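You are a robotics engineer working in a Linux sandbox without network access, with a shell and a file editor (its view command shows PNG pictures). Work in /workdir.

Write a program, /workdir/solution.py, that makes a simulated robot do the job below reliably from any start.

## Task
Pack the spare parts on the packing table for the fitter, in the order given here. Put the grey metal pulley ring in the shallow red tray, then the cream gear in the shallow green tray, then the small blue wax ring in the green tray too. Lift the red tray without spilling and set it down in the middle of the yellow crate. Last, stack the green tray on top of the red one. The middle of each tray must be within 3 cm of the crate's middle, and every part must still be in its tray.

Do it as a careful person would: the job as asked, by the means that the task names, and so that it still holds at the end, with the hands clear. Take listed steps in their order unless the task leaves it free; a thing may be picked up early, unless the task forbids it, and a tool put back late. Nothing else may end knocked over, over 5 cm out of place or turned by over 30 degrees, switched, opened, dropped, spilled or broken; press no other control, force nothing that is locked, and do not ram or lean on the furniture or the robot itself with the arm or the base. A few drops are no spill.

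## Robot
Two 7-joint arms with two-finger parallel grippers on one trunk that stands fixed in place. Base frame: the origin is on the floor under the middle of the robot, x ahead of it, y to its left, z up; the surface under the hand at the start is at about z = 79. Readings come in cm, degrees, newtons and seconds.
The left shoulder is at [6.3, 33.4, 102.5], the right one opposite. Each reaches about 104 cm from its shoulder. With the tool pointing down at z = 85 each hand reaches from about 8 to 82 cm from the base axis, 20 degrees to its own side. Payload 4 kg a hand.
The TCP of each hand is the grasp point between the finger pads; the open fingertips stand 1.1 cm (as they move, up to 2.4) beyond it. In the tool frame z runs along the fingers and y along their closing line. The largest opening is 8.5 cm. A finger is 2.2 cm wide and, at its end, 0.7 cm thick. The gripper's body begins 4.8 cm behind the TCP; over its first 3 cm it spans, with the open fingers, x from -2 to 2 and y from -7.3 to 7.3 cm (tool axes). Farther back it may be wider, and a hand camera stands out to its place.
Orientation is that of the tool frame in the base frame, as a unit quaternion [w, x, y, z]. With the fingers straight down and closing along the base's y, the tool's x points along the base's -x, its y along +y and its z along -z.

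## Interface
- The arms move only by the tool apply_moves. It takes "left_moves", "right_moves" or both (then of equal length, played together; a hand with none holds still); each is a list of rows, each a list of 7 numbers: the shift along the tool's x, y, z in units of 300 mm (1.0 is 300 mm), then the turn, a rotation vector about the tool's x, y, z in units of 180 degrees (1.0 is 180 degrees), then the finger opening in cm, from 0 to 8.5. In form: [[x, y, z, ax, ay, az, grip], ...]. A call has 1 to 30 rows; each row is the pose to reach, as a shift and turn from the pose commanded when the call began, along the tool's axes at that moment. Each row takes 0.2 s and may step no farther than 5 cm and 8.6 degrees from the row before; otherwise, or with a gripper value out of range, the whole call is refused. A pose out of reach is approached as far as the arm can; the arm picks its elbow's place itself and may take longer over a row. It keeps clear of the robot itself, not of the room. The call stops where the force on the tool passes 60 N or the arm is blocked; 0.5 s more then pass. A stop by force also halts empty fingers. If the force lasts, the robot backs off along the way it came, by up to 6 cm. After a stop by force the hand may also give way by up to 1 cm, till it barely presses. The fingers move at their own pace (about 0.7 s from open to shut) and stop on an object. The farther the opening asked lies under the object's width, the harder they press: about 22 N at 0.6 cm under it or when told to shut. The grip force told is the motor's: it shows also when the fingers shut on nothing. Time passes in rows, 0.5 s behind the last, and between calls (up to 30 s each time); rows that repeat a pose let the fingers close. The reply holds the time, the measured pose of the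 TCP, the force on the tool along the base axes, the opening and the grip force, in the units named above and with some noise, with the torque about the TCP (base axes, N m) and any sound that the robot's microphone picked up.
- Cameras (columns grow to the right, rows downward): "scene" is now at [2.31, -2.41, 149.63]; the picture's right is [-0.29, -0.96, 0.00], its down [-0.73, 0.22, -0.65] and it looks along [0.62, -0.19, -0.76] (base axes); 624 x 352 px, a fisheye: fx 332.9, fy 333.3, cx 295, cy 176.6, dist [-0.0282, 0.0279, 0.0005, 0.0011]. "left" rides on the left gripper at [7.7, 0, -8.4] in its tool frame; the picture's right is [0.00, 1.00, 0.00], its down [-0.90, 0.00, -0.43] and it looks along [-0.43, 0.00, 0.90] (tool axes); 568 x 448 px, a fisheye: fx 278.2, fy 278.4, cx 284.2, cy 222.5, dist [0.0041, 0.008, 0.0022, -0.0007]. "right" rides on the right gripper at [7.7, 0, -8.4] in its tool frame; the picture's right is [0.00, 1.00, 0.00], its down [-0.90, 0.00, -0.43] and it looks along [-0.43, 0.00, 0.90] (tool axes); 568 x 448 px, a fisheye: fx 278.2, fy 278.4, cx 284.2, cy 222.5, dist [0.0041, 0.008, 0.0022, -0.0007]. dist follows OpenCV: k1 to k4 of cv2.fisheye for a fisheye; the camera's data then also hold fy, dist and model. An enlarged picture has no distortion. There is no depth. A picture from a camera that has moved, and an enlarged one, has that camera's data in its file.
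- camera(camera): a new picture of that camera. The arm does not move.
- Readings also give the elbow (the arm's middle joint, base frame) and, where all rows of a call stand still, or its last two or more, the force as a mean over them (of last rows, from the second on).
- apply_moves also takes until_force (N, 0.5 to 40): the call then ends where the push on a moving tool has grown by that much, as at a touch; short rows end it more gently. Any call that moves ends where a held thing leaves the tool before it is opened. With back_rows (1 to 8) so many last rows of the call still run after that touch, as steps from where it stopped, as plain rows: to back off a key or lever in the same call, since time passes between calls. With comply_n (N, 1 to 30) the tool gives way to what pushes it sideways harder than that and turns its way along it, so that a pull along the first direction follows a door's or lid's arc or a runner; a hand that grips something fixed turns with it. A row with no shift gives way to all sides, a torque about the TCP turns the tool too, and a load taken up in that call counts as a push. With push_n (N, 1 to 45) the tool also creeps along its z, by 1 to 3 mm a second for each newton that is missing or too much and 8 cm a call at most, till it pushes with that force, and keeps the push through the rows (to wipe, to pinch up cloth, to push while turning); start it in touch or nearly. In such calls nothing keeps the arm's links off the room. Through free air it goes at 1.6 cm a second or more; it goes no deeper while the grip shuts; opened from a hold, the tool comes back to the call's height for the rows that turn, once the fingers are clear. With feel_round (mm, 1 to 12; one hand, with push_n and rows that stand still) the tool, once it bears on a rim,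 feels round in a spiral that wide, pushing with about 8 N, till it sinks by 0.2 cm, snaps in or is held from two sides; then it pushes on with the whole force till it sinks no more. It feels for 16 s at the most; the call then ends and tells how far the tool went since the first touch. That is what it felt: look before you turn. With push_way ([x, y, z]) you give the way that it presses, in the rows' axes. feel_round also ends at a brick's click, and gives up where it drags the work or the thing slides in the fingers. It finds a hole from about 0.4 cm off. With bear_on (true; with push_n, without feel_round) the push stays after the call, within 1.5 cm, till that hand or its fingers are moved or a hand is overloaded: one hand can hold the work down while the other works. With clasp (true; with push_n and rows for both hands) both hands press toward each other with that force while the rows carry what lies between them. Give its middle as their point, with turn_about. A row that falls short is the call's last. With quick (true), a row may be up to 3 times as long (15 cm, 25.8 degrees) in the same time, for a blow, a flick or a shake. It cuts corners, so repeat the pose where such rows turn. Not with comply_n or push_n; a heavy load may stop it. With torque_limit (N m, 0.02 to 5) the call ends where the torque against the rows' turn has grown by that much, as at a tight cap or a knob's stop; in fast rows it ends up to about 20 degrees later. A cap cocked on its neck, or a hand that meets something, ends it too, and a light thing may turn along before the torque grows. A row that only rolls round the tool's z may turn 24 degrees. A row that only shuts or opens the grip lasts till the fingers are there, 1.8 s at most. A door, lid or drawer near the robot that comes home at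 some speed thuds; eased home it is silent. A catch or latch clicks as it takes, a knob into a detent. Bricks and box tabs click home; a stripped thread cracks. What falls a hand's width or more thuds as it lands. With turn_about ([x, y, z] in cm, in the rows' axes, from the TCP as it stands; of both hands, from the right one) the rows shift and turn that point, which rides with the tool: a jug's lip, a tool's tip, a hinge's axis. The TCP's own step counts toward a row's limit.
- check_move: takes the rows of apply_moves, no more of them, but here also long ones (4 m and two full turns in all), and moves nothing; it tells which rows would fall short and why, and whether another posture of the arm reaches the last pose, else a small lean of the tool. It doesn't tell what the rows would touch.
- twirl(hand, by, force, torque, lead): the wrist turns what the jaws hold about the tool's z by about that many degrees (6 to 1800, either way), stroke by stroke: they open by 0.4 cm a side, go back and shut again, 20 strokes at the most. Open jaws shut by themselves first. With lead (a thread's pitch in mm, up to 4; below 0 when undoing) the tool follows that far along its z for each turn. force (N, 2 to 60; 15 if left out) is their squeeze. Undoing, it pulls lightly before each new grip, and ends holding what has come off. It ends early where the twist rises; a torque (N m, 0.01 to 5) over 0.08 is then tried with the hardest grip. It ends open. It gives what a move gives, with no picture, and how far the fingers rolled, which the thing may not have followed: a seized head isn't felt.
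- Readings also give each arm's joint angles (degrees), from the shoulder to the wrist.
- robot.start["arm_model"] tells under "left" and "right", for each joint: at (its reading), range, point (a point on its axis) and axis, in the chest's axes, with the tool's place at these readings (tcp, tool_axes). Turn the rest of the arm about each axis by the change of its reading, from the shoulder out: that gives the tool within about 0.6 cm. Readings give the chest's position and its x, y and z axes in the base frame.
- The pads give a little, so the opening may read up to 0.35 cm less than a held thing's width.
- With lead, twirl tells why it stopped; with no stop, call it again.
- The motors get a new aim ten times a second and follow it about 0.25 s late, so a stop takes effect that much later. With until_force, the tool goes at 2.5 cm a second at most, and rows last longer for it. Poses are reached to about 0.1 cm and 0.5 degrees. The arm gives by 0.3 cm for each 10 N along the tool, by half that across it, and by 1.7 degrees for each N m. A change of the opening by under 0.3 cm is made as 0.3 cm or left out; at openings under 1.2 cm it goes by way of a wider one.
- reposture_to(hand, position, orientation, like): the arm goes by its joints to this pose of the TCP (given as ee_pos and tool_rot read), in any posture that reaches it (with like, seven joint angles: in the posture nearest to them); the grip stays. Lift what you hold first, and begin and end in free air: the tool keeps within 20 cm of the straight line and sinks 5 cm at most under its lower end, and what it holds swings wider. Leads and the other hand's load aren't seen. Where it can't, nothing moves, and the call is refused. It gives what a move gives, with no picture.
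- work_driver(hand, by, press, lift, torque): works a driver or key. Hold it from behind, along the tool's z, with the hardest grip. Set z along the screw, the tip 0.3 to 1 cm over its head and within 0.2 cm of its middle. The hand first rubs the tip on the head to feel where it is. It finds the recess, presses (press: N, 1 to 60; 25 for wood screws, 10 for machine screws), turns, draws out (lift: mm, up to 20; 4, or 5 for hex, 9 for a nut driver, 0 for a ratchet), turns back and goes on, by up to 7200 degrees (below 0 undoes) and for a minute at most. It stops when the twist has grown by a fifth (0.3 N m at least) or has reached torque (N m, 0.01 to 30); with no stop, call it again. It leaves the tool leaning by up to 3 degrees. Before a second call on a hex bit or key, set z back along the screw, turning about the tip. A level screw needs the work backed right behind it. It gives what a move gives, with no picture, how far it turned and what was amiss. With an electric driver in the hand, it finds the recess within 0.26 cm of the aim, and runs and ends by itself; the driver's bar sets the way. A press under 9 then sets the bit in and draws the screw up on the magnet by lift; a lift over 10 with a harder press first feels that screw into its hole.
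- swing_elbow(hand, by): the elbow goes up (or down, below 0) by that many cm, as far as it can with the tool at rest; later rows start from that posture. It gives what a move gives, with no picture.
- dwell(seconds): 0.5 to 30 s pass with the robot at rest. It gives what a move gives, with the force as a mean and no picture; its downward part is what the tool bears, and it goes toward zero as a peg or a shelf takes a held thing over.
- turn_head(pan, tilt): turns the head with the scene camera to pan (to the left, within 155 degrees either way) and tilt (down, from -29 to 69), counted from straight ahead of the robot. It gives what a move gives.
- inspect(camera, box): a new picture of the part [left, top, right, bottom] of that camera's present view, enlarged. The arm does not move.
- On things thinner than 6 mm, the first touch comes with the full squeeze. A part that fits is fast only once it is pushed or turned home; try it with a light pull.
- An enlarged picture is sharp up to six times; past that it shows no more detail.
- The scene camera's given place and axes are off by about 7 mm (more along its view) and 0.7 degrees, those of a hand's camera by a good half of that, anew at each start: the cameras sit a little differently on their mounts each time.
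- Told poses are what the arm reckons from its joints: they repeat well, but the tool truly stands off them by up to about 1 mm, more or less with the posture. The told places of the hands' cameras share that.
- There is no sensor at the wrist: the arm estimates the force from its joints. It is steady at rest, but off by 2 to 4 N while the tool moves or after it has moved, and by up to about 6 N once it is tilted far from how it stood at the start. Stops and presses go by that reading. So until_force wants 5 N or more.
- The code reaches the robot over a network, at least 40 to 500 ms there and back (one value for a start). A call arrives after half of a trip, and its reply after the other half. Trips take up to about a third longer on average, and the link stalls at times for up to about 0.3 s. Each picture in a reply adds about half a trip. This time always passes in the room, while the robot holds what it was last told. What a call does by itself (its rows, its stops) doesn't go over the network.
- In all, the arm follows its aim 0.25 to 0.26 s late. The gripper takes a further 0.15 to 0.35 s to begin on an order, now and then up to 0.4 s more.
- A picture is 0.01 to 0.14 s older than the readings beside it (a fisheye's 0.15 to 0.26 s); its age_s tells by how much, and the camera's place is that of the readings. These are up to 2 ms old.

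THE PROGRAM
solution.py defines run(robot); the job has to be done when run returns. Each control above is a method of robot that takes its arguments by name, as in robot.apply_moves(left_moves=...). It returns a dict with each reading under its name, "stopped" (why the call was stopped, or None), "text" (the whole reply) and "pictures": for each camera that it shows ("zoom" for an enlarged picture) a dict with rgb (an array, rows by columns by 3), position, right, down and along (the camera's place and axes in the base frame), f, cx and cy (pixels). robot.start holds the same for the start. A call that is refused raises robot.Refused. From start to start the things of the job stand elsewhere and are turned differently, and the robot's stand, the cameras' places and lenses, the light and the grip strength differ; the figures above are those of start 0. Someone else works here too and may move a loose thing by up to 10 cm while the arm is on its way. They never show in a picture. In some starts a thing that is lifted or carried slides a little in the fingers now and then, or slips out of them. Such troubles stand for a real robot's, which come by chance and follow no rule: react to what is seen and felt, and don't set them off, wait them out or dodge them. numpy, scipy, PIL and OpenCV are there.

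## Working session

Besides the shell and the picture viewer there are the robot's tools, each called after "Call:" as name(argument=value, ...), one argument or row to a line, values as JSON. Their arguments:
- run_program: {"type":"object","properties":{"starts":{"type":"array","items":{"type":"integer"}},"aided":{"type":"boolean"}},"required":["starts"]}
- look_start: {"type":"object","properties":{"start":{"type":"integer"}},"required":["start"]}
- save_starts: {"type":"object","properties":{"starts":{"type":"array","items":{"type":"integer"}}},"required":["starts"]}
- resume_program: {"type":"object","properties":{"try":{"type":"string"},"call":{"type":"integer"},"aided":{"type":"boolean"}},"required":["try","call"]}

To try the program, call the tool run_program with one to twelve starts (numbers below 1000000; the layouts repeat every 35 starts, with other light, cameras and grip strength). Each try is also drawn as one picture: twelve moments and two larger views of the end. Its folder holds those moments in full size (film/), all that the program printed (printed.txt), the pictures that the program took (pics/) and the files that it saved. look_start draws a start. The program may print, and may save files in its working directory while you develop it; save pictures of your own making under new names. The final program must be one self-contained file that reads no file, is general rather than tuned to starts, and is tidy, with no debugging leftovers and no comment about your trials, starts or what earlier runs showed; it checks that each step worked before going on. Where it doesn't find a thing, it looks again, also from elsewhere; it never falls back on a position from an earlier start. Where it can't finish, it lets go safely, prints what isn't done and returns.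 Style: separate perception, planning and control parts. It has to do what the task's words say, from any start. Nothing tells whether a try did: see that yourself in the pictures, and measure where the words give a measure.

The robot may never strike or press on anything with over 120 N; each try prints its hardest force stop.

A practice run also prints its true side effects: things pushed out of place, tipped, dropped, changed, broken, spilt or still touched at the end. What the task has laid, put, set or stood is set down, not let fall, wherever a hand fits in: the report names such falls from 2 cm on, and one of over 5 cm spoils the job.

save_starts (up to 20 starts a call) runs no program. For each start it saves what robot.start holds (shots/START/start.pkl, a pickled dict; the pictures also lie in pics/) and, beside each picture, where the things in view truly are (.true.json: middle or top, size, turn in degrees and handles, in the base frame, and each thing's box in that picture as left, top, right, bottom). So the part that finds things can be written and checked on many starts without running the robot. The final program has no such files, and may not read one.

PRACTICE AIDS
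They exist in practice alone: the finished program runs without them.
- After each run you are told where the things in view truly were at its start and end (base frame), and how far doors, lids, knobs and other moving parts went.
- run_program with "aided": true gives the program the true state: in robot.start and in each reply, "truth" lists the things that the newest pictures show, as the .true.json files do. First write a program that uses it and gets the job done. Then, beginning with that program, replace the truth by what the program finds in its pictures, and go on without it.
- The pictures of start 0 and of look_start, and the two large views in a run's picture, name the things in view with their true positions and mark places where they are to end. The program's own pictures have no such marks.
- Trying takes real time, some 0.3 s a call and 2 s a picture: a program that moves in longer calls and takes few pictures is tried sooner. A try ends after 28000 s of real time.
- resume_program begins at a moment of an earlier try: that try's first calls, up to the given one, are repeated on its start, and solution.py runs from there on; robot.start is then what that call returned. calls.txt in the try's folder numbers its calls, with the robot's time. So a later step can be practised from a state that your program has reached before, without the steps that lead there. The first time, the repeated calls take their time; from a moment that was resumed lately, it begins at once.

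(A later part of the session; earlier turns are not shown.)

```bash
cd /workdir && cat src/c_world.py src/d_plan.py
```

```text
# ---- what is known about the table ----

def rim_gap(box, pose, points):
    """How far points lie outside the middle line of a box's rim, seen from above; negative inside."""
    over = np.abs(pose.local(points)[..., :2]) - box.half - (LIP - WALL) / 2
    return length(np.maximum(over, 0)) + np.minimum(over.max(axis=-1), 0)


class World:
    """The poses of the job's things, and the space that other objects take up."""

    def __init__(self):
        self.poses = {}
        self._cells = np.concatenate([plane_grid(WORK_AREA, TABLE_Z + z, 2.0).reshape(-1, 3) for z in range(1, 12, 2)])
        self._coloured = np.zeros(len(self._cells), bool)
        self._empty = np.zeros(len(self._cells), bool)
        self._clutter = None

    def boxes_under(self, thing, point):
        """The boxes that would bear the thing at this point."""
        lower = BOXES if thing in PARTS else BOXES[:BOXES.index(thing)]
        return [box for box in lower if box in self.poses and rim_gap(box, self.poses[box], point) < 0]

    def floor(self, thing, point):
        """The height at which the thing would rest at this point."""
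        return max([TABLE_Z] + [self.poses[box].p[2] + seat(thing, box) for box in self.boxes_under(thing, point)])

    def rests_in(self, thing, box):
        return (thing in self.poses and box in self.boxes_under(thing, self.poses[thing].p)
                and self.poses[thing].p[2] > self.poses[box].p[2] + WALL / 2)

    def contents(self, thing):
        return [other for other in self.poses if self.rests_in(other, thing)]

    def update(self, thing, pose):
        """Notes a thing's pose. What rests in it goes along if it has really moved."""
        old, moved = self.poses.get(thing), {}
        if old is not None and thing in BOXES:
            pose = pose.nudged((0, 0, 0, 0, 0, 180 * round(wrap(old.heading - pose.heading) / 180)))
            if has_moved(old, pose):
                moved = {other: pose @ old.inverse() @ self.poses[other] for other in self.contents(thing)}
        for other, new in {thing: pose, **moved}.items():
            self.poses[other] = new if other in BOXES else Pose(new.p)

    def spot(self, thing, view):
        """Seeks a thing in a view and notes where it is; tells whether it was seen."""
        if thing in BOXES:
            sighting = self.sight(thing, view)
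            pose = sighting and sighting.pose
        else:
            pose = self._sight_part(thing, view)
        if pose is not None:
            self.update(thing, pose)
        return pose is not None

    def sight(self, box, view):
        sighting = sight_box(box, view, lambda point: self.floor(box, point), self.poses.get(box))
        return sighting if sighting and (view.camera.name == "scene" or sighting.range < 55) else None

    def _sight_part(self, part, view):
        if view.camera.name == "scene":
            place, score = best_match(part, view, WORK_AREA, TABLE_Z, 0.3)
            return Pose((*place[:2], self.floor(part, place))) if score > 0.3 else None
        eye = view.pose.p
        matches = []
        for z in {TABLE_Z, self.poses[part].p[2] if part in self.poses else TABLE_Z}:
            matches.append(best_match(part, view, area_around(eye, min(32, 1.4 * (eye[2] - z))), z, 0.2))
        place, _ = max(matches, key=lambda match: match[1])
        z = self.floor(part, place)
        place, score = best_match(part, view, area_around(place, 3), z, 0.2)
        if score < 0.42:
            return None
        return Pose(best_match(part, view, area_around(place, 0.5), z, 0.05)[0])

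    def carve(self, view):
        """Other objects show by their strong colours; where bare table shows, the space before it is empty."""
        boxes = grown(np.any(list(view.patches.values()), axis=0), 3)
        coloured = cleaned((view.saturation > 0.58) & (view.brightness > 0.3) & ~boxes & ~view.hidden, 2)
        bare = (view.saturation < 0.2) & (view.brightness > 0.5) & ~view.hidden
        reach = 3.0 * view.focal[0] / (view.pose.p[2] - TABLE_Z)
        near_colour = cv2.distanceTransform((~coloured).astype(np.uint8), cv2.DIST_L2, 3) < reach
        pixels = view.project(self._cells)
        over_table = view.on_plane(pixels, TABLE_Z)[:, 0] > TABLE_FRONT
        self._coloured |= view.lookup(coloured, pixels) & over_table
        self._empty |= view.lookup(bare & ~near_colour, pixels)
        self._clutter = None

    @property
    def clutter(self):
        if self._clutter is None:
            taken = self._coloured & ~self._empty
            for box in BOXES:
                if box in self.poses:
                    taken &= rim_gap(box, self.poses[box], self._cells) > 2
            self._clutter = cKDTree(self._cells[taken])
        return self._clutter

    def clearance(self, points, moving=None):
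        """The distance from each point to the nearest obstacle, but for the thing that is being moved."""
        gaps = [points[..., 0] - ROBOT_FRONT, self.clutter.query(points, distance_upper_bound=12)[0] - 1]
        exempt = [moving, *self.contents(moving)]
        for thing, pose in self.poses.items():
            if thing in exempt:
                continue
            if thing in BOXES:
                aside = np.abs(rim_gap(thing, pose, points)) - (LIP + WALL) / 2
            else:
                aside = length(points[..., :2] - pose.p[:2]) - thing.radius
            gaps.append(np.hypot(np.maximum(aside, 0), np.maximum(pose.local(points)[..., 2] - thing.height, 0)))
        return np.min(gaps, axis=0)

    def is_placed(self, thing):
        if not self.rests_in(thing, GOALS[thing]):
            return False
        if thing in PARTS:
            return True
        pose = self.poses[thing]
        return (length((pose.p - self.poses[CRATE].p)[:2]) < CENTRE_TOLERANCE and pose.tilt < 3
                and abs(pose.p[2] - self.floor(thing, pose.p)) < 0.7)

    def unplaced(self):
        return [thing for thing in GOALS if not self.is_placed(thing)]


# ======================================================================================
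# Planning
# ======================================================================================

SIDE = {"left": 1, "right": -1}
WRIST_TO_TCP = 30.95
REACH = (25.0, 72.0)   # the wrist's least and greatest distance from the shoulder
ROLL_LIMIT = 145.0
WIDE_OPEN = 8.5
HOVER = 5.0            # the last look before a grasp is taken this far above it
MARGIN = 2.5           # kept from all obstacles on the way


@dataclass(frozen=True)
class Pace:
    """The longest shift and turn of one row, and the rows taken to get up to them."""
    shift: float
    turn: float
    ramp: int


BRISK, STEADY, GENTLE, CREEP = Pace(4.2, 8.0, 2), Pace(3.2, 7.0, 2), Pace(2.6, 5.5, 3), Pace(0.5, 2.0, 1)


def shoulder(hand):
    return np.array([6.0, 33.0 * SIDE[hand], 102.5])


def to_wrist(hand, tool):
    return tool.p - WRIST_TO_TCP * tool.R[:, 2] - shoulder(hand)


def bearing(vector):
    return np.degrees(np.arctan2(vector[1], vector[0]))


def roll(hand, tool):
    """About how far the arm's last joint stands from its middle, counted like a heading."""
    return wrap(tool.heading - bearing(to_wrist(hand, tool)) - 180)


def tool_pose(point, heading, tilt=0.0):
    """Fingers down. The camera is opposite the heading, and a tilt swings the fingers toward it."""
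    return Pose(point, turn((0, 0, heading)) @ turn((0, tilt, 0)) @ np.diag([-1.0, 1.0, -1.0]))


def within_reach(hand, tool):
    """The tool's pose, shifted toward or away from the shoulder if the arm needs that."""
    wrist = to_wrist(hand, tool)
    radius = length(wrist[:2])
    near, far = (np.sqrt(max(limit ** 2 - wrist[2] ** 2, 20.0 ** 2)) for limit in REACH)
    return Pose(tool.p + np.append(wrist[:2], 0) * (np.clip(radius, near, far) / radius - 1), tool.R)


def parking_pose(hand):
    return tool_pose((28.0, 52.0 * SIDE[hand], 106.0), 180 + 45 * SIDE[hand])


def viewpoint(hand, point, height=19.0, twist=0.0):
    """A tool pose from which the hand's camera looks down on a point."""
    out = point - shoulder(hand)
    tilt = np.clip(1.4 * (length(out[:2]) - 60), 0, 35) if twist == 0 else 0.0
    return within_reach(hand, tool_pose(point, bearing(out) + 180 + twist, tilt).nudged((-2, 0, -height, 0, 0, 0)))


def calibration_poses(hand, point):
    """Views of one point from different heights and sides, with the wrist rolled differently."""
    stations = ((70, (0, -5, 0), 21), (0, (4, 2, 0), 28), (-70, (-3, 4, 0), 21))
    return [viewpoint(hand, point + np.multiply(shift, (1, SIDE[hand], 1)), height, twist * SIDE[hand])
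            for twist, shift, height in stations]


def lookouts(start):
    """Points that between them let the hands' cameras cover the table, the nearest first."""
    points = [np.array([x, y, TABLE_Z]) for x in (34, 58, 80) for y in (-52, -18, 18, 52)]
    return sorted(points, key=lambda point: length(point - start))


def fingertip(opening):
    """How far the fingertips stand beyond the TCP."""
    return np.interp(opening, (1.25, 4.0, 6.0, 8.5), (2.42, 2.24, 1.89, 1.10))


def hand_shape(opening):
    """Balls (x, y, z, radius) that fill the gripper and its camera, in the tool frame."""
    tip, pad = fingertip(opening), opening / 2
    finger = [(x, pad + 0.35, tip - back, 0.45) for x in (-0.7, 0.7) for back in (0.4, 1.5, 2.6)]
    finger += [(0, pad + 0.8, tip - 3.9, 1.1), (0, 2.2 + 0.8 * pad, tip - 5.8, 1.7), (0, 4.6 + 0.25 * pad, -7.5, 1.9)]
    body = [(0, 0, -6.8, 2.2), (0, 0, -11, 4.6), (0, 0, -16, 4.8), (0, 0, -22, 5.0)]
    camera = [(x, y, -9.5, 2.1) for x in (6.3, 8.7) for y in (-2.5, 0, 2.5)]
    return np.array([(x, y * side, z, r) for x, y, z, r in finger for side in (-1, 1)] + body + camera)


def load_shape(thing, hold):
    """Balls that cover the underside of a held thing, in the tool frame."""
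    half = thing.half if thing in BOXES else (thing.radius - 0.8,) * 2
    x, y = np.meshgrid(*(np.linspace(-h, h, int(h / 1.4) + 2) for h in half))
    points = hold.local(np.column_stack([x.ravel(), y.ravel(), np.full(x.size, 0.8)]))
    return np.column_stack([points, np.full(x.size, 0.8)])


def clearances(world, tools, shape, moving=None):
    """For each tool pose: how far the shape stays from the obstacles."""
    points = np.array([tool.place(shape[:, :3]) for tool in tools])
    return (world.clearance(points, moving) - shape[:, 3]).min(axis=1)


def leg(hand, start, goal, pace, start_roll=None):
    """Poses, one a row, that swing the wrist round the shoulder. The wrist rolls the way that has room."""
    ends = [to_wrist(hand, start), to_wrist(hand, goal)]
    swing = wrap(bearing(ends[1]) - bearing(ends[0]))
    spin = wrap(goal.heading - start.heading)
    if start_roll is not None:
        spin += 360 * round((roll(hand, goal) - start_roll + swing - spin) / 360)
    leans = [turn((0, 0, -pose.heading)) @ pose.R for pose in (start, goal)]
    lean = turn_vector(leans[0].T @ leans[1])
    unswung = turn((0, 0, -swing)) @ ends[1]

    def at(share):
        R = turn((0, 0, start.heading + share * spin)) @ leans[0] @ turn(share * lean)
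        wrist = turn((0, 0, share * swing)) @ (ends[0] + share * (unswung - ends[0]))
        return Pose(shoulder(hand) + wrist + WRIST_TO_TCP * R[:, 2], R)

    speed = 10 * length(np.diff([at(share).p for share in np.linspace(0, 1, 11)], axis=0)).max()
    rows = int(max(speed / pace.shift, np.hypot(spin, length(lean)) / pace.turn)) + 1
    return [at(share) for share in np.cumsum(np.convolve(np.ones(rows), np.ones(pace.ramp))) / (rows * pace.ramp)]


def route(world, hand, start, start_roll, goal, shape, pace, moving=None):
    """Up, across and down again, no higher than the obstacles ask for."""
    for z in np.arange(max(start.p[2], goal.p[2]), max(start.p[2], goal.p[2], TABLE_Z + 30) + 0.5):
        up, over = (within_reach(hand, pose.raised(z - pose.p[2])) for pose in (start, goal))
        across = leg(hand, up, over, pace, start_roll)
        if clearances(world, [up, *across], shape, moving).min() >= MARGIN:
            break
    rise = leg(hand, start, up, pace) if length(up.p - start.p) > 0.3 else []
    descent = leg(hand, over, goal, pace) if length(goal.p - over.p) > 0.01 else []
    return rise + rise[-1:] + across + across[-1:] * bool(descent) + descent


@dataclass
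class Grasp:
    hand: str
    thing: object
    hold: Pose       # the tool in the thing's frame
    opening: float   # before the fingers close and after they let go
    width: float     # of what is between them

    @property
    def shape(self):
        return np.concatenate([hand_shape(self.width), load_shape(self.thing, self.hold)])

    @property
    def pace(self):
        return STEADY if self.thing in PARTS else GENTLE


def symmetries(thing):
    return [Pose.level(0, 0, 0, angle) for angle in range(0, 360, 15 if thing in PARTS else 180)]


def holds(thing):
    """The ways to take a thing, but for its symmetries, as (cost, hold, opening, width)."""
    if thing in PARTS:
        width = 2 * thing.radius
        for tilt, play in itertools.product((0, 10, 20, 30, 40, -10, -20, -30), (2.2, 1.2)):
            height = 0.3 + 0.9 * np.cos(np.radians(tilt)) + 1.1 * abs(np.sin(np.radians(tilt)))
            hold = tool_pose((0, 0, height), 0, tilt).nudged((0, 0, 0.9 - fingertip(width), 0, 0, 0))
            yield (tilt / (20 if tilt > 0 else 14)) ** 2 + 2.2 - play, hold, min(WIDE_OPEN, width + play), width
    else:
        out = (LIP - WALL) / 2
        walls = ((0, (thing.half[0] + out, 0), 90), (3, (0, thing.half[1] + out), 0))
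        for (cost, place, heading), flip, tilt in itertools.product(walls, (0, 180), (0, 15, -15)):
            yield cost + abs(tilt) / 5, tool_pose((*place, thing.height - 0.2), heading + flip, tilt), 3.0, WALL + LIP


def rests(world, thing):
    """The places for a thing in its goal, but for its symmetries, as (cost, pose in the goal's frame)."""
    goal = GOALS[thing]
    if thing in PARTS:
        corner = np.array(goal.half) - WALL - thing.radius - 1.3
        places = [(0, side * thing.spot, 0) for side in (-1, 1)] + [(4, *(corner * signs)) for signs in itertools.product((-1, 1), repeat=2)]
    else:
        places = [(0, 0, 0)] + [(3, 0, side * 1.4) for side in (-1, 1) if goal is CRATE]
    for cost, x, y in places:
        rest = Pose((x, y, seat(thing, goal)))
        others = [other for other in world.contents(goal) if other in PARTS and other is not thing]
        if thing in BOXES or all(length(world.poses[goal].place(rest.p) - world.poses[other].p) > thing.radius + other.radius + 0.7
                                 for other in others):
            yield cost, rest


def headroom(world, thing, pose):
    """How far a thing must rise from this pose to be clear of the rims round it."""
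    rims = [world.poses[box].p[2] + box.height for box in world.boxes_under(thing, pose.p)]
    return max([HOVER] + [rim + MARGIN + 1 - pose.p[2] for rim in rims])


def strain(hand, tool, lift):
    """How awkward a tool pose and the rise from it are for the arm; infinite if it cannot do them."""
    wrist = to_wrist(hand, tool)
    low, high, rolled = length(wrist), length(wrist + lift * UP), abs(roll(hand, tool))
    across = -SIDE[hand] * bearing(wrist)
    if low < REACH[0] or high > REACH[1] or rolled > ROLL_LIMIT or across > 85:
        return np.inf
    return (max(0, 31 - low) / 3) ** 2 + (max(0, high - 67) / 3) ** 2 + (rolled / 110) ** 4 + (max(0, across - 35) / 15) ** 2


def pose_costs(world, hand, thing, tools, opening, lift):
    costs = np.array([strain(hand, tool, lift) for tool in tools])
    usable = np.flatnonzero(np.isfinite(costs))
    if len(usable):
        room = clearances(world, [tools[i] for i in usable], hand_shape(opening), thing)
        costs[usable] += np.where(room > 0.1, 1.5 * np.maximum(0, 3 - room) ** 2, np.inf)
    return costs


def placings(world, hand, thing, hold, opening):
    """All poses for a held thing in its goal's frame, with their costs and the wrist's rolls there."""
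    goal = world.poses[GOALS[thing]]
    options = [(cost, rest @ symmetry) for cost, rest in rests(world, thing) for symmetry in symmetries(thing)]
    if not options:
        return [None], np.array([np.inf]), np.zeros(1)
    extra, poses = zip(*options)
    tools = [goal @ pose @ hold for pose in poses]
    costs = pose_costs(world, hand, thing, tools, opening, headroom(world, thing, goal @ poses[0])) + extra
    return poses, costs, np.array([roll(hand, tool) for tool in tools])


def plan_grasp(world, thing, failed):
    """The best grasp with which the thing can be both taken and put down, unlike those that have failed."""
    pose = world.poses[thing]
    lift = headroom(world, thing, pose) if thing in PARTS else CRATE.height + MARGIN
    best = (np.inf, None)
    for hand, (cost, hold, opening, width) in itertools.product(HANDS, holds(thing)):
        if cost >= best[0]:
            continue
        options = [symmetry @ hold for symmetry in symmetries(thing)]
        tools = [pose @ option for option in options]
        costs = cost + pose_costs(world, hand, thing, tools, opening, lift)
        for other in failed:
            costs += [6 * np.exp(-(length(tool.p - other.p) / 4) ** 2 - (wrap(tool.heading - other.heading, 180) / 30) ** 2)
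                      for tool in tools]
        if costs.min() >= best[0]:
            continue
        _, place_costs, place_rolls = placings(world, hand, thing, hold, opening)
        rolls = np.array([roll(hand, tool) for tool in tools])
        costs += (place_costs + np.abs(place_rolls - rolls[:, None]) / 150).min(axis=1) + np.abs(rolls) / 200
        if costs.min() < best[0]:
            best = costs.min(), Grasp(hand, thing, options[costs.argmin()], opening, width)
    return best[1]


def plan_rest(world, grasp, present_roll):
    """The best pose for the held thing in its goal's frame."""
    poses, costs, rolls = placings(world, grasp.hand, grasp.thing, grasp.hold, grasp.opening)
    costs = costs + np.abs(rolls - present_roll) / 150
    return poses[costs.argmin()] if np.isfinite(costs.min()) else None
```

```bash
cd /workdir && cat src/e_control.py src/f_job.py; cat dev/log.py dev/build.sh
```

```text
# ======================================================================================
# Control
# ======================================================================================

TOUCH_FORCE = 7.0
HEAD_POSE = {"pan": 0.0, "tilt": 54.0}


class Setback(Exception):
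    """A step has gone wrong in a way that another try may mend."""


class Body:
    """The robot's arms, fingers and cameras."""

    def __init__(self, robot):
        self.robot = robot
        self.readings = robot.start
        self.openings = dict.fromkeys(HANDS, WIDE_OPEN)
        self.cameras = {name: Camera(name) for name in ("scene", *HANDS)}

    def tool(self, hand):
        w, *axis = self.readings[hand + "_tool_rot"]
        return Pose(self.readings[hand + "_ee_pos"], Rotation.from_quat([*axis, w]).as_matrix())

    def roll(self, hand):
        return -SIDE[hand] * self.readings[hand + "_joint angles"][6]

    def width(self, hand):
        return self.readings[hand + "_grip_width"]

    def face_table(self):
        self.robot.turn_head(**HEAD_POSE)

    def view(self, camera, extra_balls=()):
        """A new picture, in which the arms and any extra balls count as hiding what is behind them."""
        picture = self.robot.camera(camera=camera)["pictures"][camera]
        balls = list(extra_balls)
        for hand in HANDS:
            joints = [shoulder(hand) - 14 * UP, shoulder(hand), np.array(self.readings[hand + "_elbow"])]
            if hand != camera:
                joints += list(self.tool(hand).place([(0, 0, -WRIST_TO_TCP), (0, 0, -6)]))
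            balls += [(*point, 6.5) for a, b in zip(joints, joints[1:]) for point in np.linspace(a, b, 12)]
        return View(self.cameras[camera], picture, np.array(balls))

    def set_fingers(self, hand, opening):
        self.openings[hand] = opening
        self._play(hand, [self.tool(hand)])

    def squeeze(self, hand):
        """Shuts the fingers, or gives them time to shut; returns the width of what is between them."""
        self.set_fingers(hand, 0.0)
        return self.width(hand)

    def move(self, hand, path):
        """Follows a path through free air to its end."""
        if not self._play(hand, path + path[-1:]):
            raise Setback(self.readings["stopped"])
        miss = path[-1].inverse() @ self.tool(hand)
        if length(miss.p) > 2 or length(turn_vector(miss.R)) > 5:
            raise Setback(f"the {hand} arm fell short of a pose")

    def move_straight(self, hand, goal, pace):
        self.move(hand, leg(hand, self.tool(hand), goal, pace))

    def feel_down(self, hand, goal):
        """Creeps down to the goal or till it touches something; returns how far above the goal it ended."""
        start = self.tool(hand)
        over = goal.raised(start.p[2] - goal.p[2] - 0.5)
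        self._play(hand, leg(hand, start, over, CREEP) + leg(hand, over, goal, CREEP), until_force=TOUCH_FORCE)
        return self.tool(hand).p[2] - goal.p[2]

    def _play(self, hand, path, **options):
        """Sends a path as rows, in as few calls as may be; tells whether it ran to its end."""
        origin = self.tool(hand)
        while path:
            steps = [origin.inverse() @ pose for pose in path[:30]]
            steps = list(itertools.takewhile(lambda step: length(turn_vector(step.R)) < 170, steps))
            rows = [np.r_[step.p / 30, turn_vector(step.R) / 180, self.openings[hand]].tolist() for step in steps]
            try:
                self.readings = self.robot.apply_moves(**{hand + "_moves": rows}, **options)
            except self.robot.Refused as refusal:
                raise Setback(f"a move was refused: {refusal}") from refusal
            if self.readings["stopped"]:
                return False
            origin, path = path[len(rows) - 1], path[len(rows):]
        return True


# ======================================================================================
# The job
# ======================================================================================

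MAX_TRIES = 7
PEEK = 4.5   # a held tray is kept this far aside while the camera looks past it
SLIDE = (2.0, 0.15, 1.5, 3.0, 10.0, 1.5)   # how freely a tray may shift and turn in the fingers, in tool axes


class Impasse(Exception):
    """The job cannot be finished."""


class Snag(Setback):
    """A grasp has failed at this tool pose, so the next one had better differ."""

    def __init__(self, message, tool):
        super().__init__(message)
        self.tool = tool


class Job:
    def __init__(self, robot):
        self.body = Body(robot)
        self.world = World()
        self.held = None   # the grasp on the thing in the fingers
        self.done = set()

    # ---- getting about ----

    def travel(self, hand, goal):
        self.park(HANDS[1 - HANDS.index(hand)])
        self._go(hand, goal)

    def park(self, hand):
        if has_moved(self.body.tool(hand), parking_pose(hand)):
            self._go(hand, parking_pose(hand))

    def _go(self, hand, goal):
        grasp = self.held
        if grasp and grasp.hand == hand:
            load = grasp.shape, grasp.pace, grasp.thing
        else:
            load = hand_shape(self.body.openings[hand]), BRISK
        self.body.move(hand, route(self.world, hand, self.body.tool(hand), self.body.roll(hand), goal, *load))

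    # ---- looking ----

    def look(self, camera):
        grasp = self.held
        held_part = [(*self.body.tool(grasp.hand).place((0, 0, 1)), grasp.thing.radius)] if grasp and grasp.thing in PARTS else []
        view = self.body.view(camera, held_part)
        if not grasp:
            self.world.carve(view)
        return view

    def overview(self, things):
        view = self.look("scene")
        for thing in things:
            self.world.spot(thing, view)
        return view

    def places_to_look(self, thing):
        """Where the thing was last seen, where the head's camera shows it, and then all over the table."""
        world, start = self.world, np.array([50.0, 0.0, TABLE_Z])
        if thing in world.poses:
            start = world.poses[thing].p
            yield start
            del world.poses[thing]
        for hand in HANDS:
            self.park(hand)
        self.overview([thing])
        if thing in world.poses:
            yield world.poses[thing].p
            del world.poses[thing]
        yield from lookouts(start)

    def find(self, thing, hand=None):
        """Seeks a thing till a hand's camera shows it; returns that view."""
        for point in self.places_to_look(thing):
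            hand = hand or ("left" if point[1] > 0 else "right")
            self.body.openings[hand] = max(self.body.openings[hand], 3.0)
            self.travel(hand, viewpoint(hand, point + thing.height * UP, 24 if thing is CRATE else 17))
            view = self.look(hand)
            if self.world.spot(thing, view):
                return view
            hand = None
        raise Impasse(f"the {thing.name} is nowhere to be seen")

    def sightings(self, view):
        found = [sighting for sighting in (self.world.sight(box, view) for box in BOXES) if sighting]
        for sighting in found:
            self.world.update(sighting.box, sighting.pose)
        return found

    def survey(self):
        """Finds the boxes, and by them how each camera really sits on its mount."""
        self.body.face_table()
        self.overview(BOXES)
        for _ in range(3):
            for box in BOXES:
                if box not in self.world.poses:
                    self.find(box)
            sightings = []
            for hand, tray in zip(("right", "left"), sorted((RED, GREEN), key=lambda tray: self.world.poses[tray].p[1])):
                if hand == "left":
                    self.park("right")
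                    scene = self.look("scene")
                    sightings += self.sightings(scene)
                for pose in calibration_poses(hand, self.world.poses[tray].p):
                    self.travel(hand, pose)
                    sightings += self.sightings(self.look(hand))
            poses = calibrate(sightings)
            if poses:
                self.world.poses.update(poses)
                for part in PARTS:
                    self.world.spot(part, scene)
                return
            print("the views of the boxes disagree; looking again")
        raise Impasse("the cameras could not be calibrated")

    # ---- handling ----

    def pick(self, grasp):
        hand, thing, world = grasp.hand, grasp.thing, self.world
        planned = world.poses[thing]
        self.body.openings[hand] = grasp.opening
        self.travel(hand, (planned @ grasp.hold).raised(HOVER))
        if not world.spot(thing, self.look(hand)) or has_moved(planned, world.poses[thing]):
            raise Setback("it is no longer where it was")
        tool = world.poses[thing] @ grasp.hold
        if self.body.feel_down(hand, tool) > 0.5:
            raise Snag("the fingers met something on the way down", tool)
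        self.held = grasp
        if abs(self.body.squeeze(hand) - grasp.width) > 0.6:
            self.release()
            raise Snag("the fingers did not close on it as they should", tool)

    def check_from_above(self, grasp):
        """Looks how a held tray sits in the fingers, and where the held thing's goal is now."""
        world, goal = self.world, GOALS[grasp.thing]
        views = [self.look(grasp.hand)]
        if grasp.thing in BOXES:
            views.append(self.look("scene"))
            tool = self.body.tool(grasp.hand)
            grasp.hold = fit_box(grasp.thing, tool @ grasp.hold.inverse(), views, SLIDE, tool).inverse() @ tool
            if goal is not CRATE:
                any(world.spot(CRATE, view) for view in views[::-1])
        if not any(world.spot(goal, view) for view in views) and not world.spot(goal, self.look("scene")):
            raise Setback(f"the {goal.name} is not to be seen")
        if goal is RED and grasp.thing is GREEN and not world.is_placed(RED):
            raise Setback("the red tray is no longer in the middle of the crate")

    def put(self, grasp):
        hand, thing, world = grasp.hand, grasp.thing, self.world
        for _ in range(3):
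            rest, planned = plan_rest(world, grasp, self.body.roll(hand)), world.poses[GOALS[thing]]
            if rest is None:
                raise Setback("it cannot be put in its place as it is held")
            lift = headroom(world, thing, planned @ rest)
            aside = (-PEEK, PEEK * np.sign(grasp.hold.inverse().p[1]), 0) if thing in BOXES else (0, 0, 0)
            self.travel(hand, within_reach(hand, (planned @ rest @ grasp.hold @ Pose(aside)).raised(lift)))
            self.check_from_above(grasp)
            if not has_moved(planned, world.poses[GOALS[thing]]) and self.set_down(world.poses[GOALS[thing]] @ rest, lift):
                return
        raise Setback("it would not go into its place")

    def set_down(self, pose, lift):
        """Lowers the held thing to a pose and lets go, unless it touches too early; tells which it was."""
        grasp, body = self.held, self.body
        tool = pose @ grasp.hold
        if length((body.tool(grasp.hand).p - tool.p)[:2]) > 1:
            body.move_straight(grasp.hand, tool.raised(lift), grasp.pace)
        body.move_straight(grasp.hand, tool.raised(3.0), grasp.pace)
        if body.feel_down(grasp.hand, tool.raised(-1.0)) > 2.8:
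            return False
        if body.width(grasp.hand) < 0.3:
            raise Setback("it slipped out of the fingers")
        self.release()
        return True

    def release(self):
        """Opens the fingers and notes the thing as standing under them."""
        grasp, self.held = self.held, None
        pose = self.body.tool(grasp.hand) @ grasp.hold.inverse()
        self.world.update(grasp.thing, Pose.level(*pose.p[:2], self.world.floor(grasp.thing, pose.p), pose.heading))
        self.body.set_fingers(grasp.hand, grasp.opening)

    def let_go(self):
        """Puts back what is still held where it was taken from."""
        grasp = self.held
        if grasp and self.body.squeeze(grasp.hand) > 0.3:
            origin = self.world.poses[grasp.thing]
            self.travel(grasp.hand, (origin @ grasp.hold).raised(HOVER))
            self.body.feel_down(grasp.hand, (origin @ grasp.hold).raised(-1.0))
        if grasp:
            self.release()

    # ---- the steps ----

    def complete(self, thing):
        """Brings a thing to its goal. Each try begins with a look, and only a look ends the step."""
        world, hand, failed = self.world, None, []
        self.done.discard(thing)
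        for _ in range(MAX_TRIES):
            try:
                self.let_go()
                view = self.find(thing, hand)
                earlier = list(GOALS)[:list(GOALS).index(thing)]
                undone = [other for other in earlier
                          if GOALS[other] is thing and not world.spot(other, view) or not world.is_placed(other)]
                if undone:
                    self.complete(undone[0])
                    continue
                if world.is_placed(thing):
                    self.done.add(thing)
                    return
                if GOALS[thing] not in world.poses:
                    self.find(GOALS[thing])
                grasp = plan_grasp(world, thing, failed)
                if grasp is None:
                    raise Setback("there is no room to take it")
                hand = grasp.hand
                self.pick(grasp)
                self.put(grasp)
            except Setback as setback:
                print(f"{thing.name}: {setback}")
                if isinstance(setback, Snag):
                    failed.append(setback.tool)
        raise Impasse(f"the {thing.name} could not be put in its place")

    def withdraw(self):
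        for _ in range(3):
            try:
                self.let_go()
                for hand in HANDS:
                    self.park(hand)
                return
            except Setback as setback:
                print(f"while withdrawing: {setback}")


def run(robot):
    job = Job(robot)
    try:
        job.survey()
        for thing in GOALS:
            job.complete(thing)
    except (Impasse, Setback) as trouble:
        print(f"Stopping: {trouble}")
    job.withdraw()
    for thing, goal in GOALS.items():
        if thing not in job.done:
            print(f"Not done: the {thing.name} is not in its place at the {goal.name}")


# ======================= development logging =======================
import time as _time, pickle as _pickle
np.set_printoptions(precision=2, suppress=True, linewidth=200)
_NAMES = {PULLEY: 'bare pulley', GEAR: 'nylon change gear', WAX: 'wax ring', RED: 'failed sample tray', GREEN: 'passed sample tray', CRATE: 'steamed yarn crate'}
_TRUE = {}
_STATE = {'n': 0, 't': 0}


class _Spy:
    def __init__(self, robot):
        self._r, self.start, self.Refused = robot, robot.start, robot.Refused
        self._note(robot.start)

    def _note(self, rep):
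        t = rep.get('truth') or []
        if isinstance(t, dict): t = t['things']
        _STATE['t'] = rep.get('time')
        for x in t:
            if 'centre' in x: _TRUE[x['name']] = x

    def __getattr__(self, name):
        def call(**kw):
            _STATE['n'] += 1
            rep = getattr(self._r, name)(**kw)
            self._note(rep)
            if name == 'apply_moves':
                h = 'left' if 'left_moves' in kw else 'right'
                w, *a = rep[h + '_tool_rot']; P = Pose(rep[h + '_ee_pos'], Rotation.from_quat([*a, w]).as_matrix())
                extra = [l for l in rep['text'].split('\n') if not l.startswith(('left_', 'right_', 'chest', 'head', 'time', 'left joints allow', 'right joints allow', 'truth')) and 'as much as was asked' not in l]
                print('#%d t%.1f %s rows %d%s -> %s h%.0f tilt%.0f roll %.0f (model %.0f) w %.2f gf %.0f F %s %s %s' % (_STATE['n'], rep['time'], h[0].upper(), len(kw[h + '_moves']), ' G' if 'until_force' in kw else '', P.p, P.heading, P.tilt,
                      -SIDE[h] * rep[h + '_joint angles'][6], roll(h, P), rep[h + '_grip_width'], rep[h + '_grip_force'], rep[h + '_force'], 'STOP' if rep['stopped'] else '', [e[:300] for e in extra] or ''))
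            else:
                print('#%d %s %s' % (_STATE['n'], name, kw))
            return rep
        return call


def _err(thing, pose):
    t = _TRUE.get(_NAMES[thing])
    if not t: return ''
    c = pose.place((0, 0, thing.height / 2))
    return 'ERR %s%s truetilt %s' % (c - t['centre'], ' yaw %.1f' % wrap(pose.heading - t['yaw'], 180) if thing in BOXES else '', t.get('tilt'))


def _patch():
    global calibrate, sight_box, best_match, fit_box, plan_grasp, run
    spot, cal, sb, bm, fb, pg, run0 = World.spot, calibrate, sight_box, best_match, fit_box, plan_grasp, run
    scores = []

    def bm2(*a):
        r = bm(*a); scores.append(round(r[1], 2)); return r

    def spot2(self, thing, view):
        scores.clear(); t = _time.process_time()
        ok = spot(self, thing, view)
        p = self.poses.get(thing)
        print('     spot %s by %s: %s %s cpu %.1f' % (thing.name, view.camera.name, '%s h%.1f tilt%.1f %s' % (p.p, p.heading, p.tilt, _err(thing, p)) if ok else 'NOT SEEN', scores or '', _time.process_time() - t))
        return ok

    def sb2(box, view, *a):
        s = sb(box, view, *a)
        if s: print('       sight %s by %s score %.2f seen %s range %.0f %s' % (box.name, view.camera.name, s.score, s.seen, s.range, _err(box, s.pose)))
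        return s

    def cal2(ss):
        t = _time.process_time(); r = cal(ss)
        print('     calibrate', 'OK' if r else 'FAILED', 'cpu %.1f' % (_time.process_time() - t))
        for c in {s.view.camera for s in ss}: print('       mount', c.name, c.mount)
        if r:
            for b, p in r.items(): print('       ', b.name, p.p, _err(b, p))
            print('       medians', [(s.view.camera.name[0], s.box.name[0], round(float(np.median(np.abs(outline_errors(s.box, r[s.box], s.view)[0]))), 2)) for s in ss])
        return r

    def fb2(box, pose, views, spread, pivot=None):
        r = fb(box, pose, views, spread, pivot)
        if pivot is not None:
            d = pivot.inverse() @ r @ pose.inverse() @ pivot
            print('     in hand %s: shift %s turn %s tilt %.1f %s scores %s' % (box.name, d.p, turn_vector(d.R), r.tilt, _err(box, r), [(round(Sighting(box, r, v).score, 2), Sighting(box, r, v).seen.tolist()) for v in views if len(v.outline(box))]))
        return r

    def pg2(world, thing, failed):
        t = _time.process_time(); g = pg(world, thing, failed)
        if g:
            T = world.poses[thing] @ g.hold
            print('     plan %s: %s at %s h%.0f tilt%.0f open %.1f room %.1f clutter %d cpu %.1f' % (thing.name, g.hand, T.p, T.heading, T.tilt, g.opening, clearances(world, [T], hand_shape(g.opening), thing)[0], world.clutter.n, _time.process_time() - t))
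        _pickle.dump(world.clutter.data, open('clutter.pkl', 'wb'))
        return g

    VIEWS = []
    vinit = View.__init__

    def vinit2(self, camera, picture, limbs):
        vinit(self, camera, picture, limbs)
        VIEWS.append(dict(n=_STATE['n'], camera=camera.name, position=list(picture['position']), mount=camera.mount.copy(), calibrated=camera.calibrated, cast=camera.cast, limbs=limbs, truth=dict(_TRUE)))
        _pickle.dump(VIEWS, open('views.pkl', 'wb'))
    View.__init__ = vinit2

    def run2(robot):
        run0(_Spy(robot))
        for n, t in _TRUE.items():
            if n in _NAMES.values(): print('END', n, t['centre'], t.get('yaw'), t.get('tilt'))
    World.spot, calibrate, sight_box, best_match, fit_box, plan_grasp, run = spot2, cal2, sb2, bm2, fb2, pg2, run2


_patch()
#!/bin/bash
cd /workdir
cat src/*.py > dev/clean.py
if [ "$1" = clean ]; then cp dev/clean.py solution.py; else cat dev/clean.py dev/log.py > solution.py; fi
python3 -c "import ast;ast.parse(open('solution.py').read())" && wc -l solution.py
```

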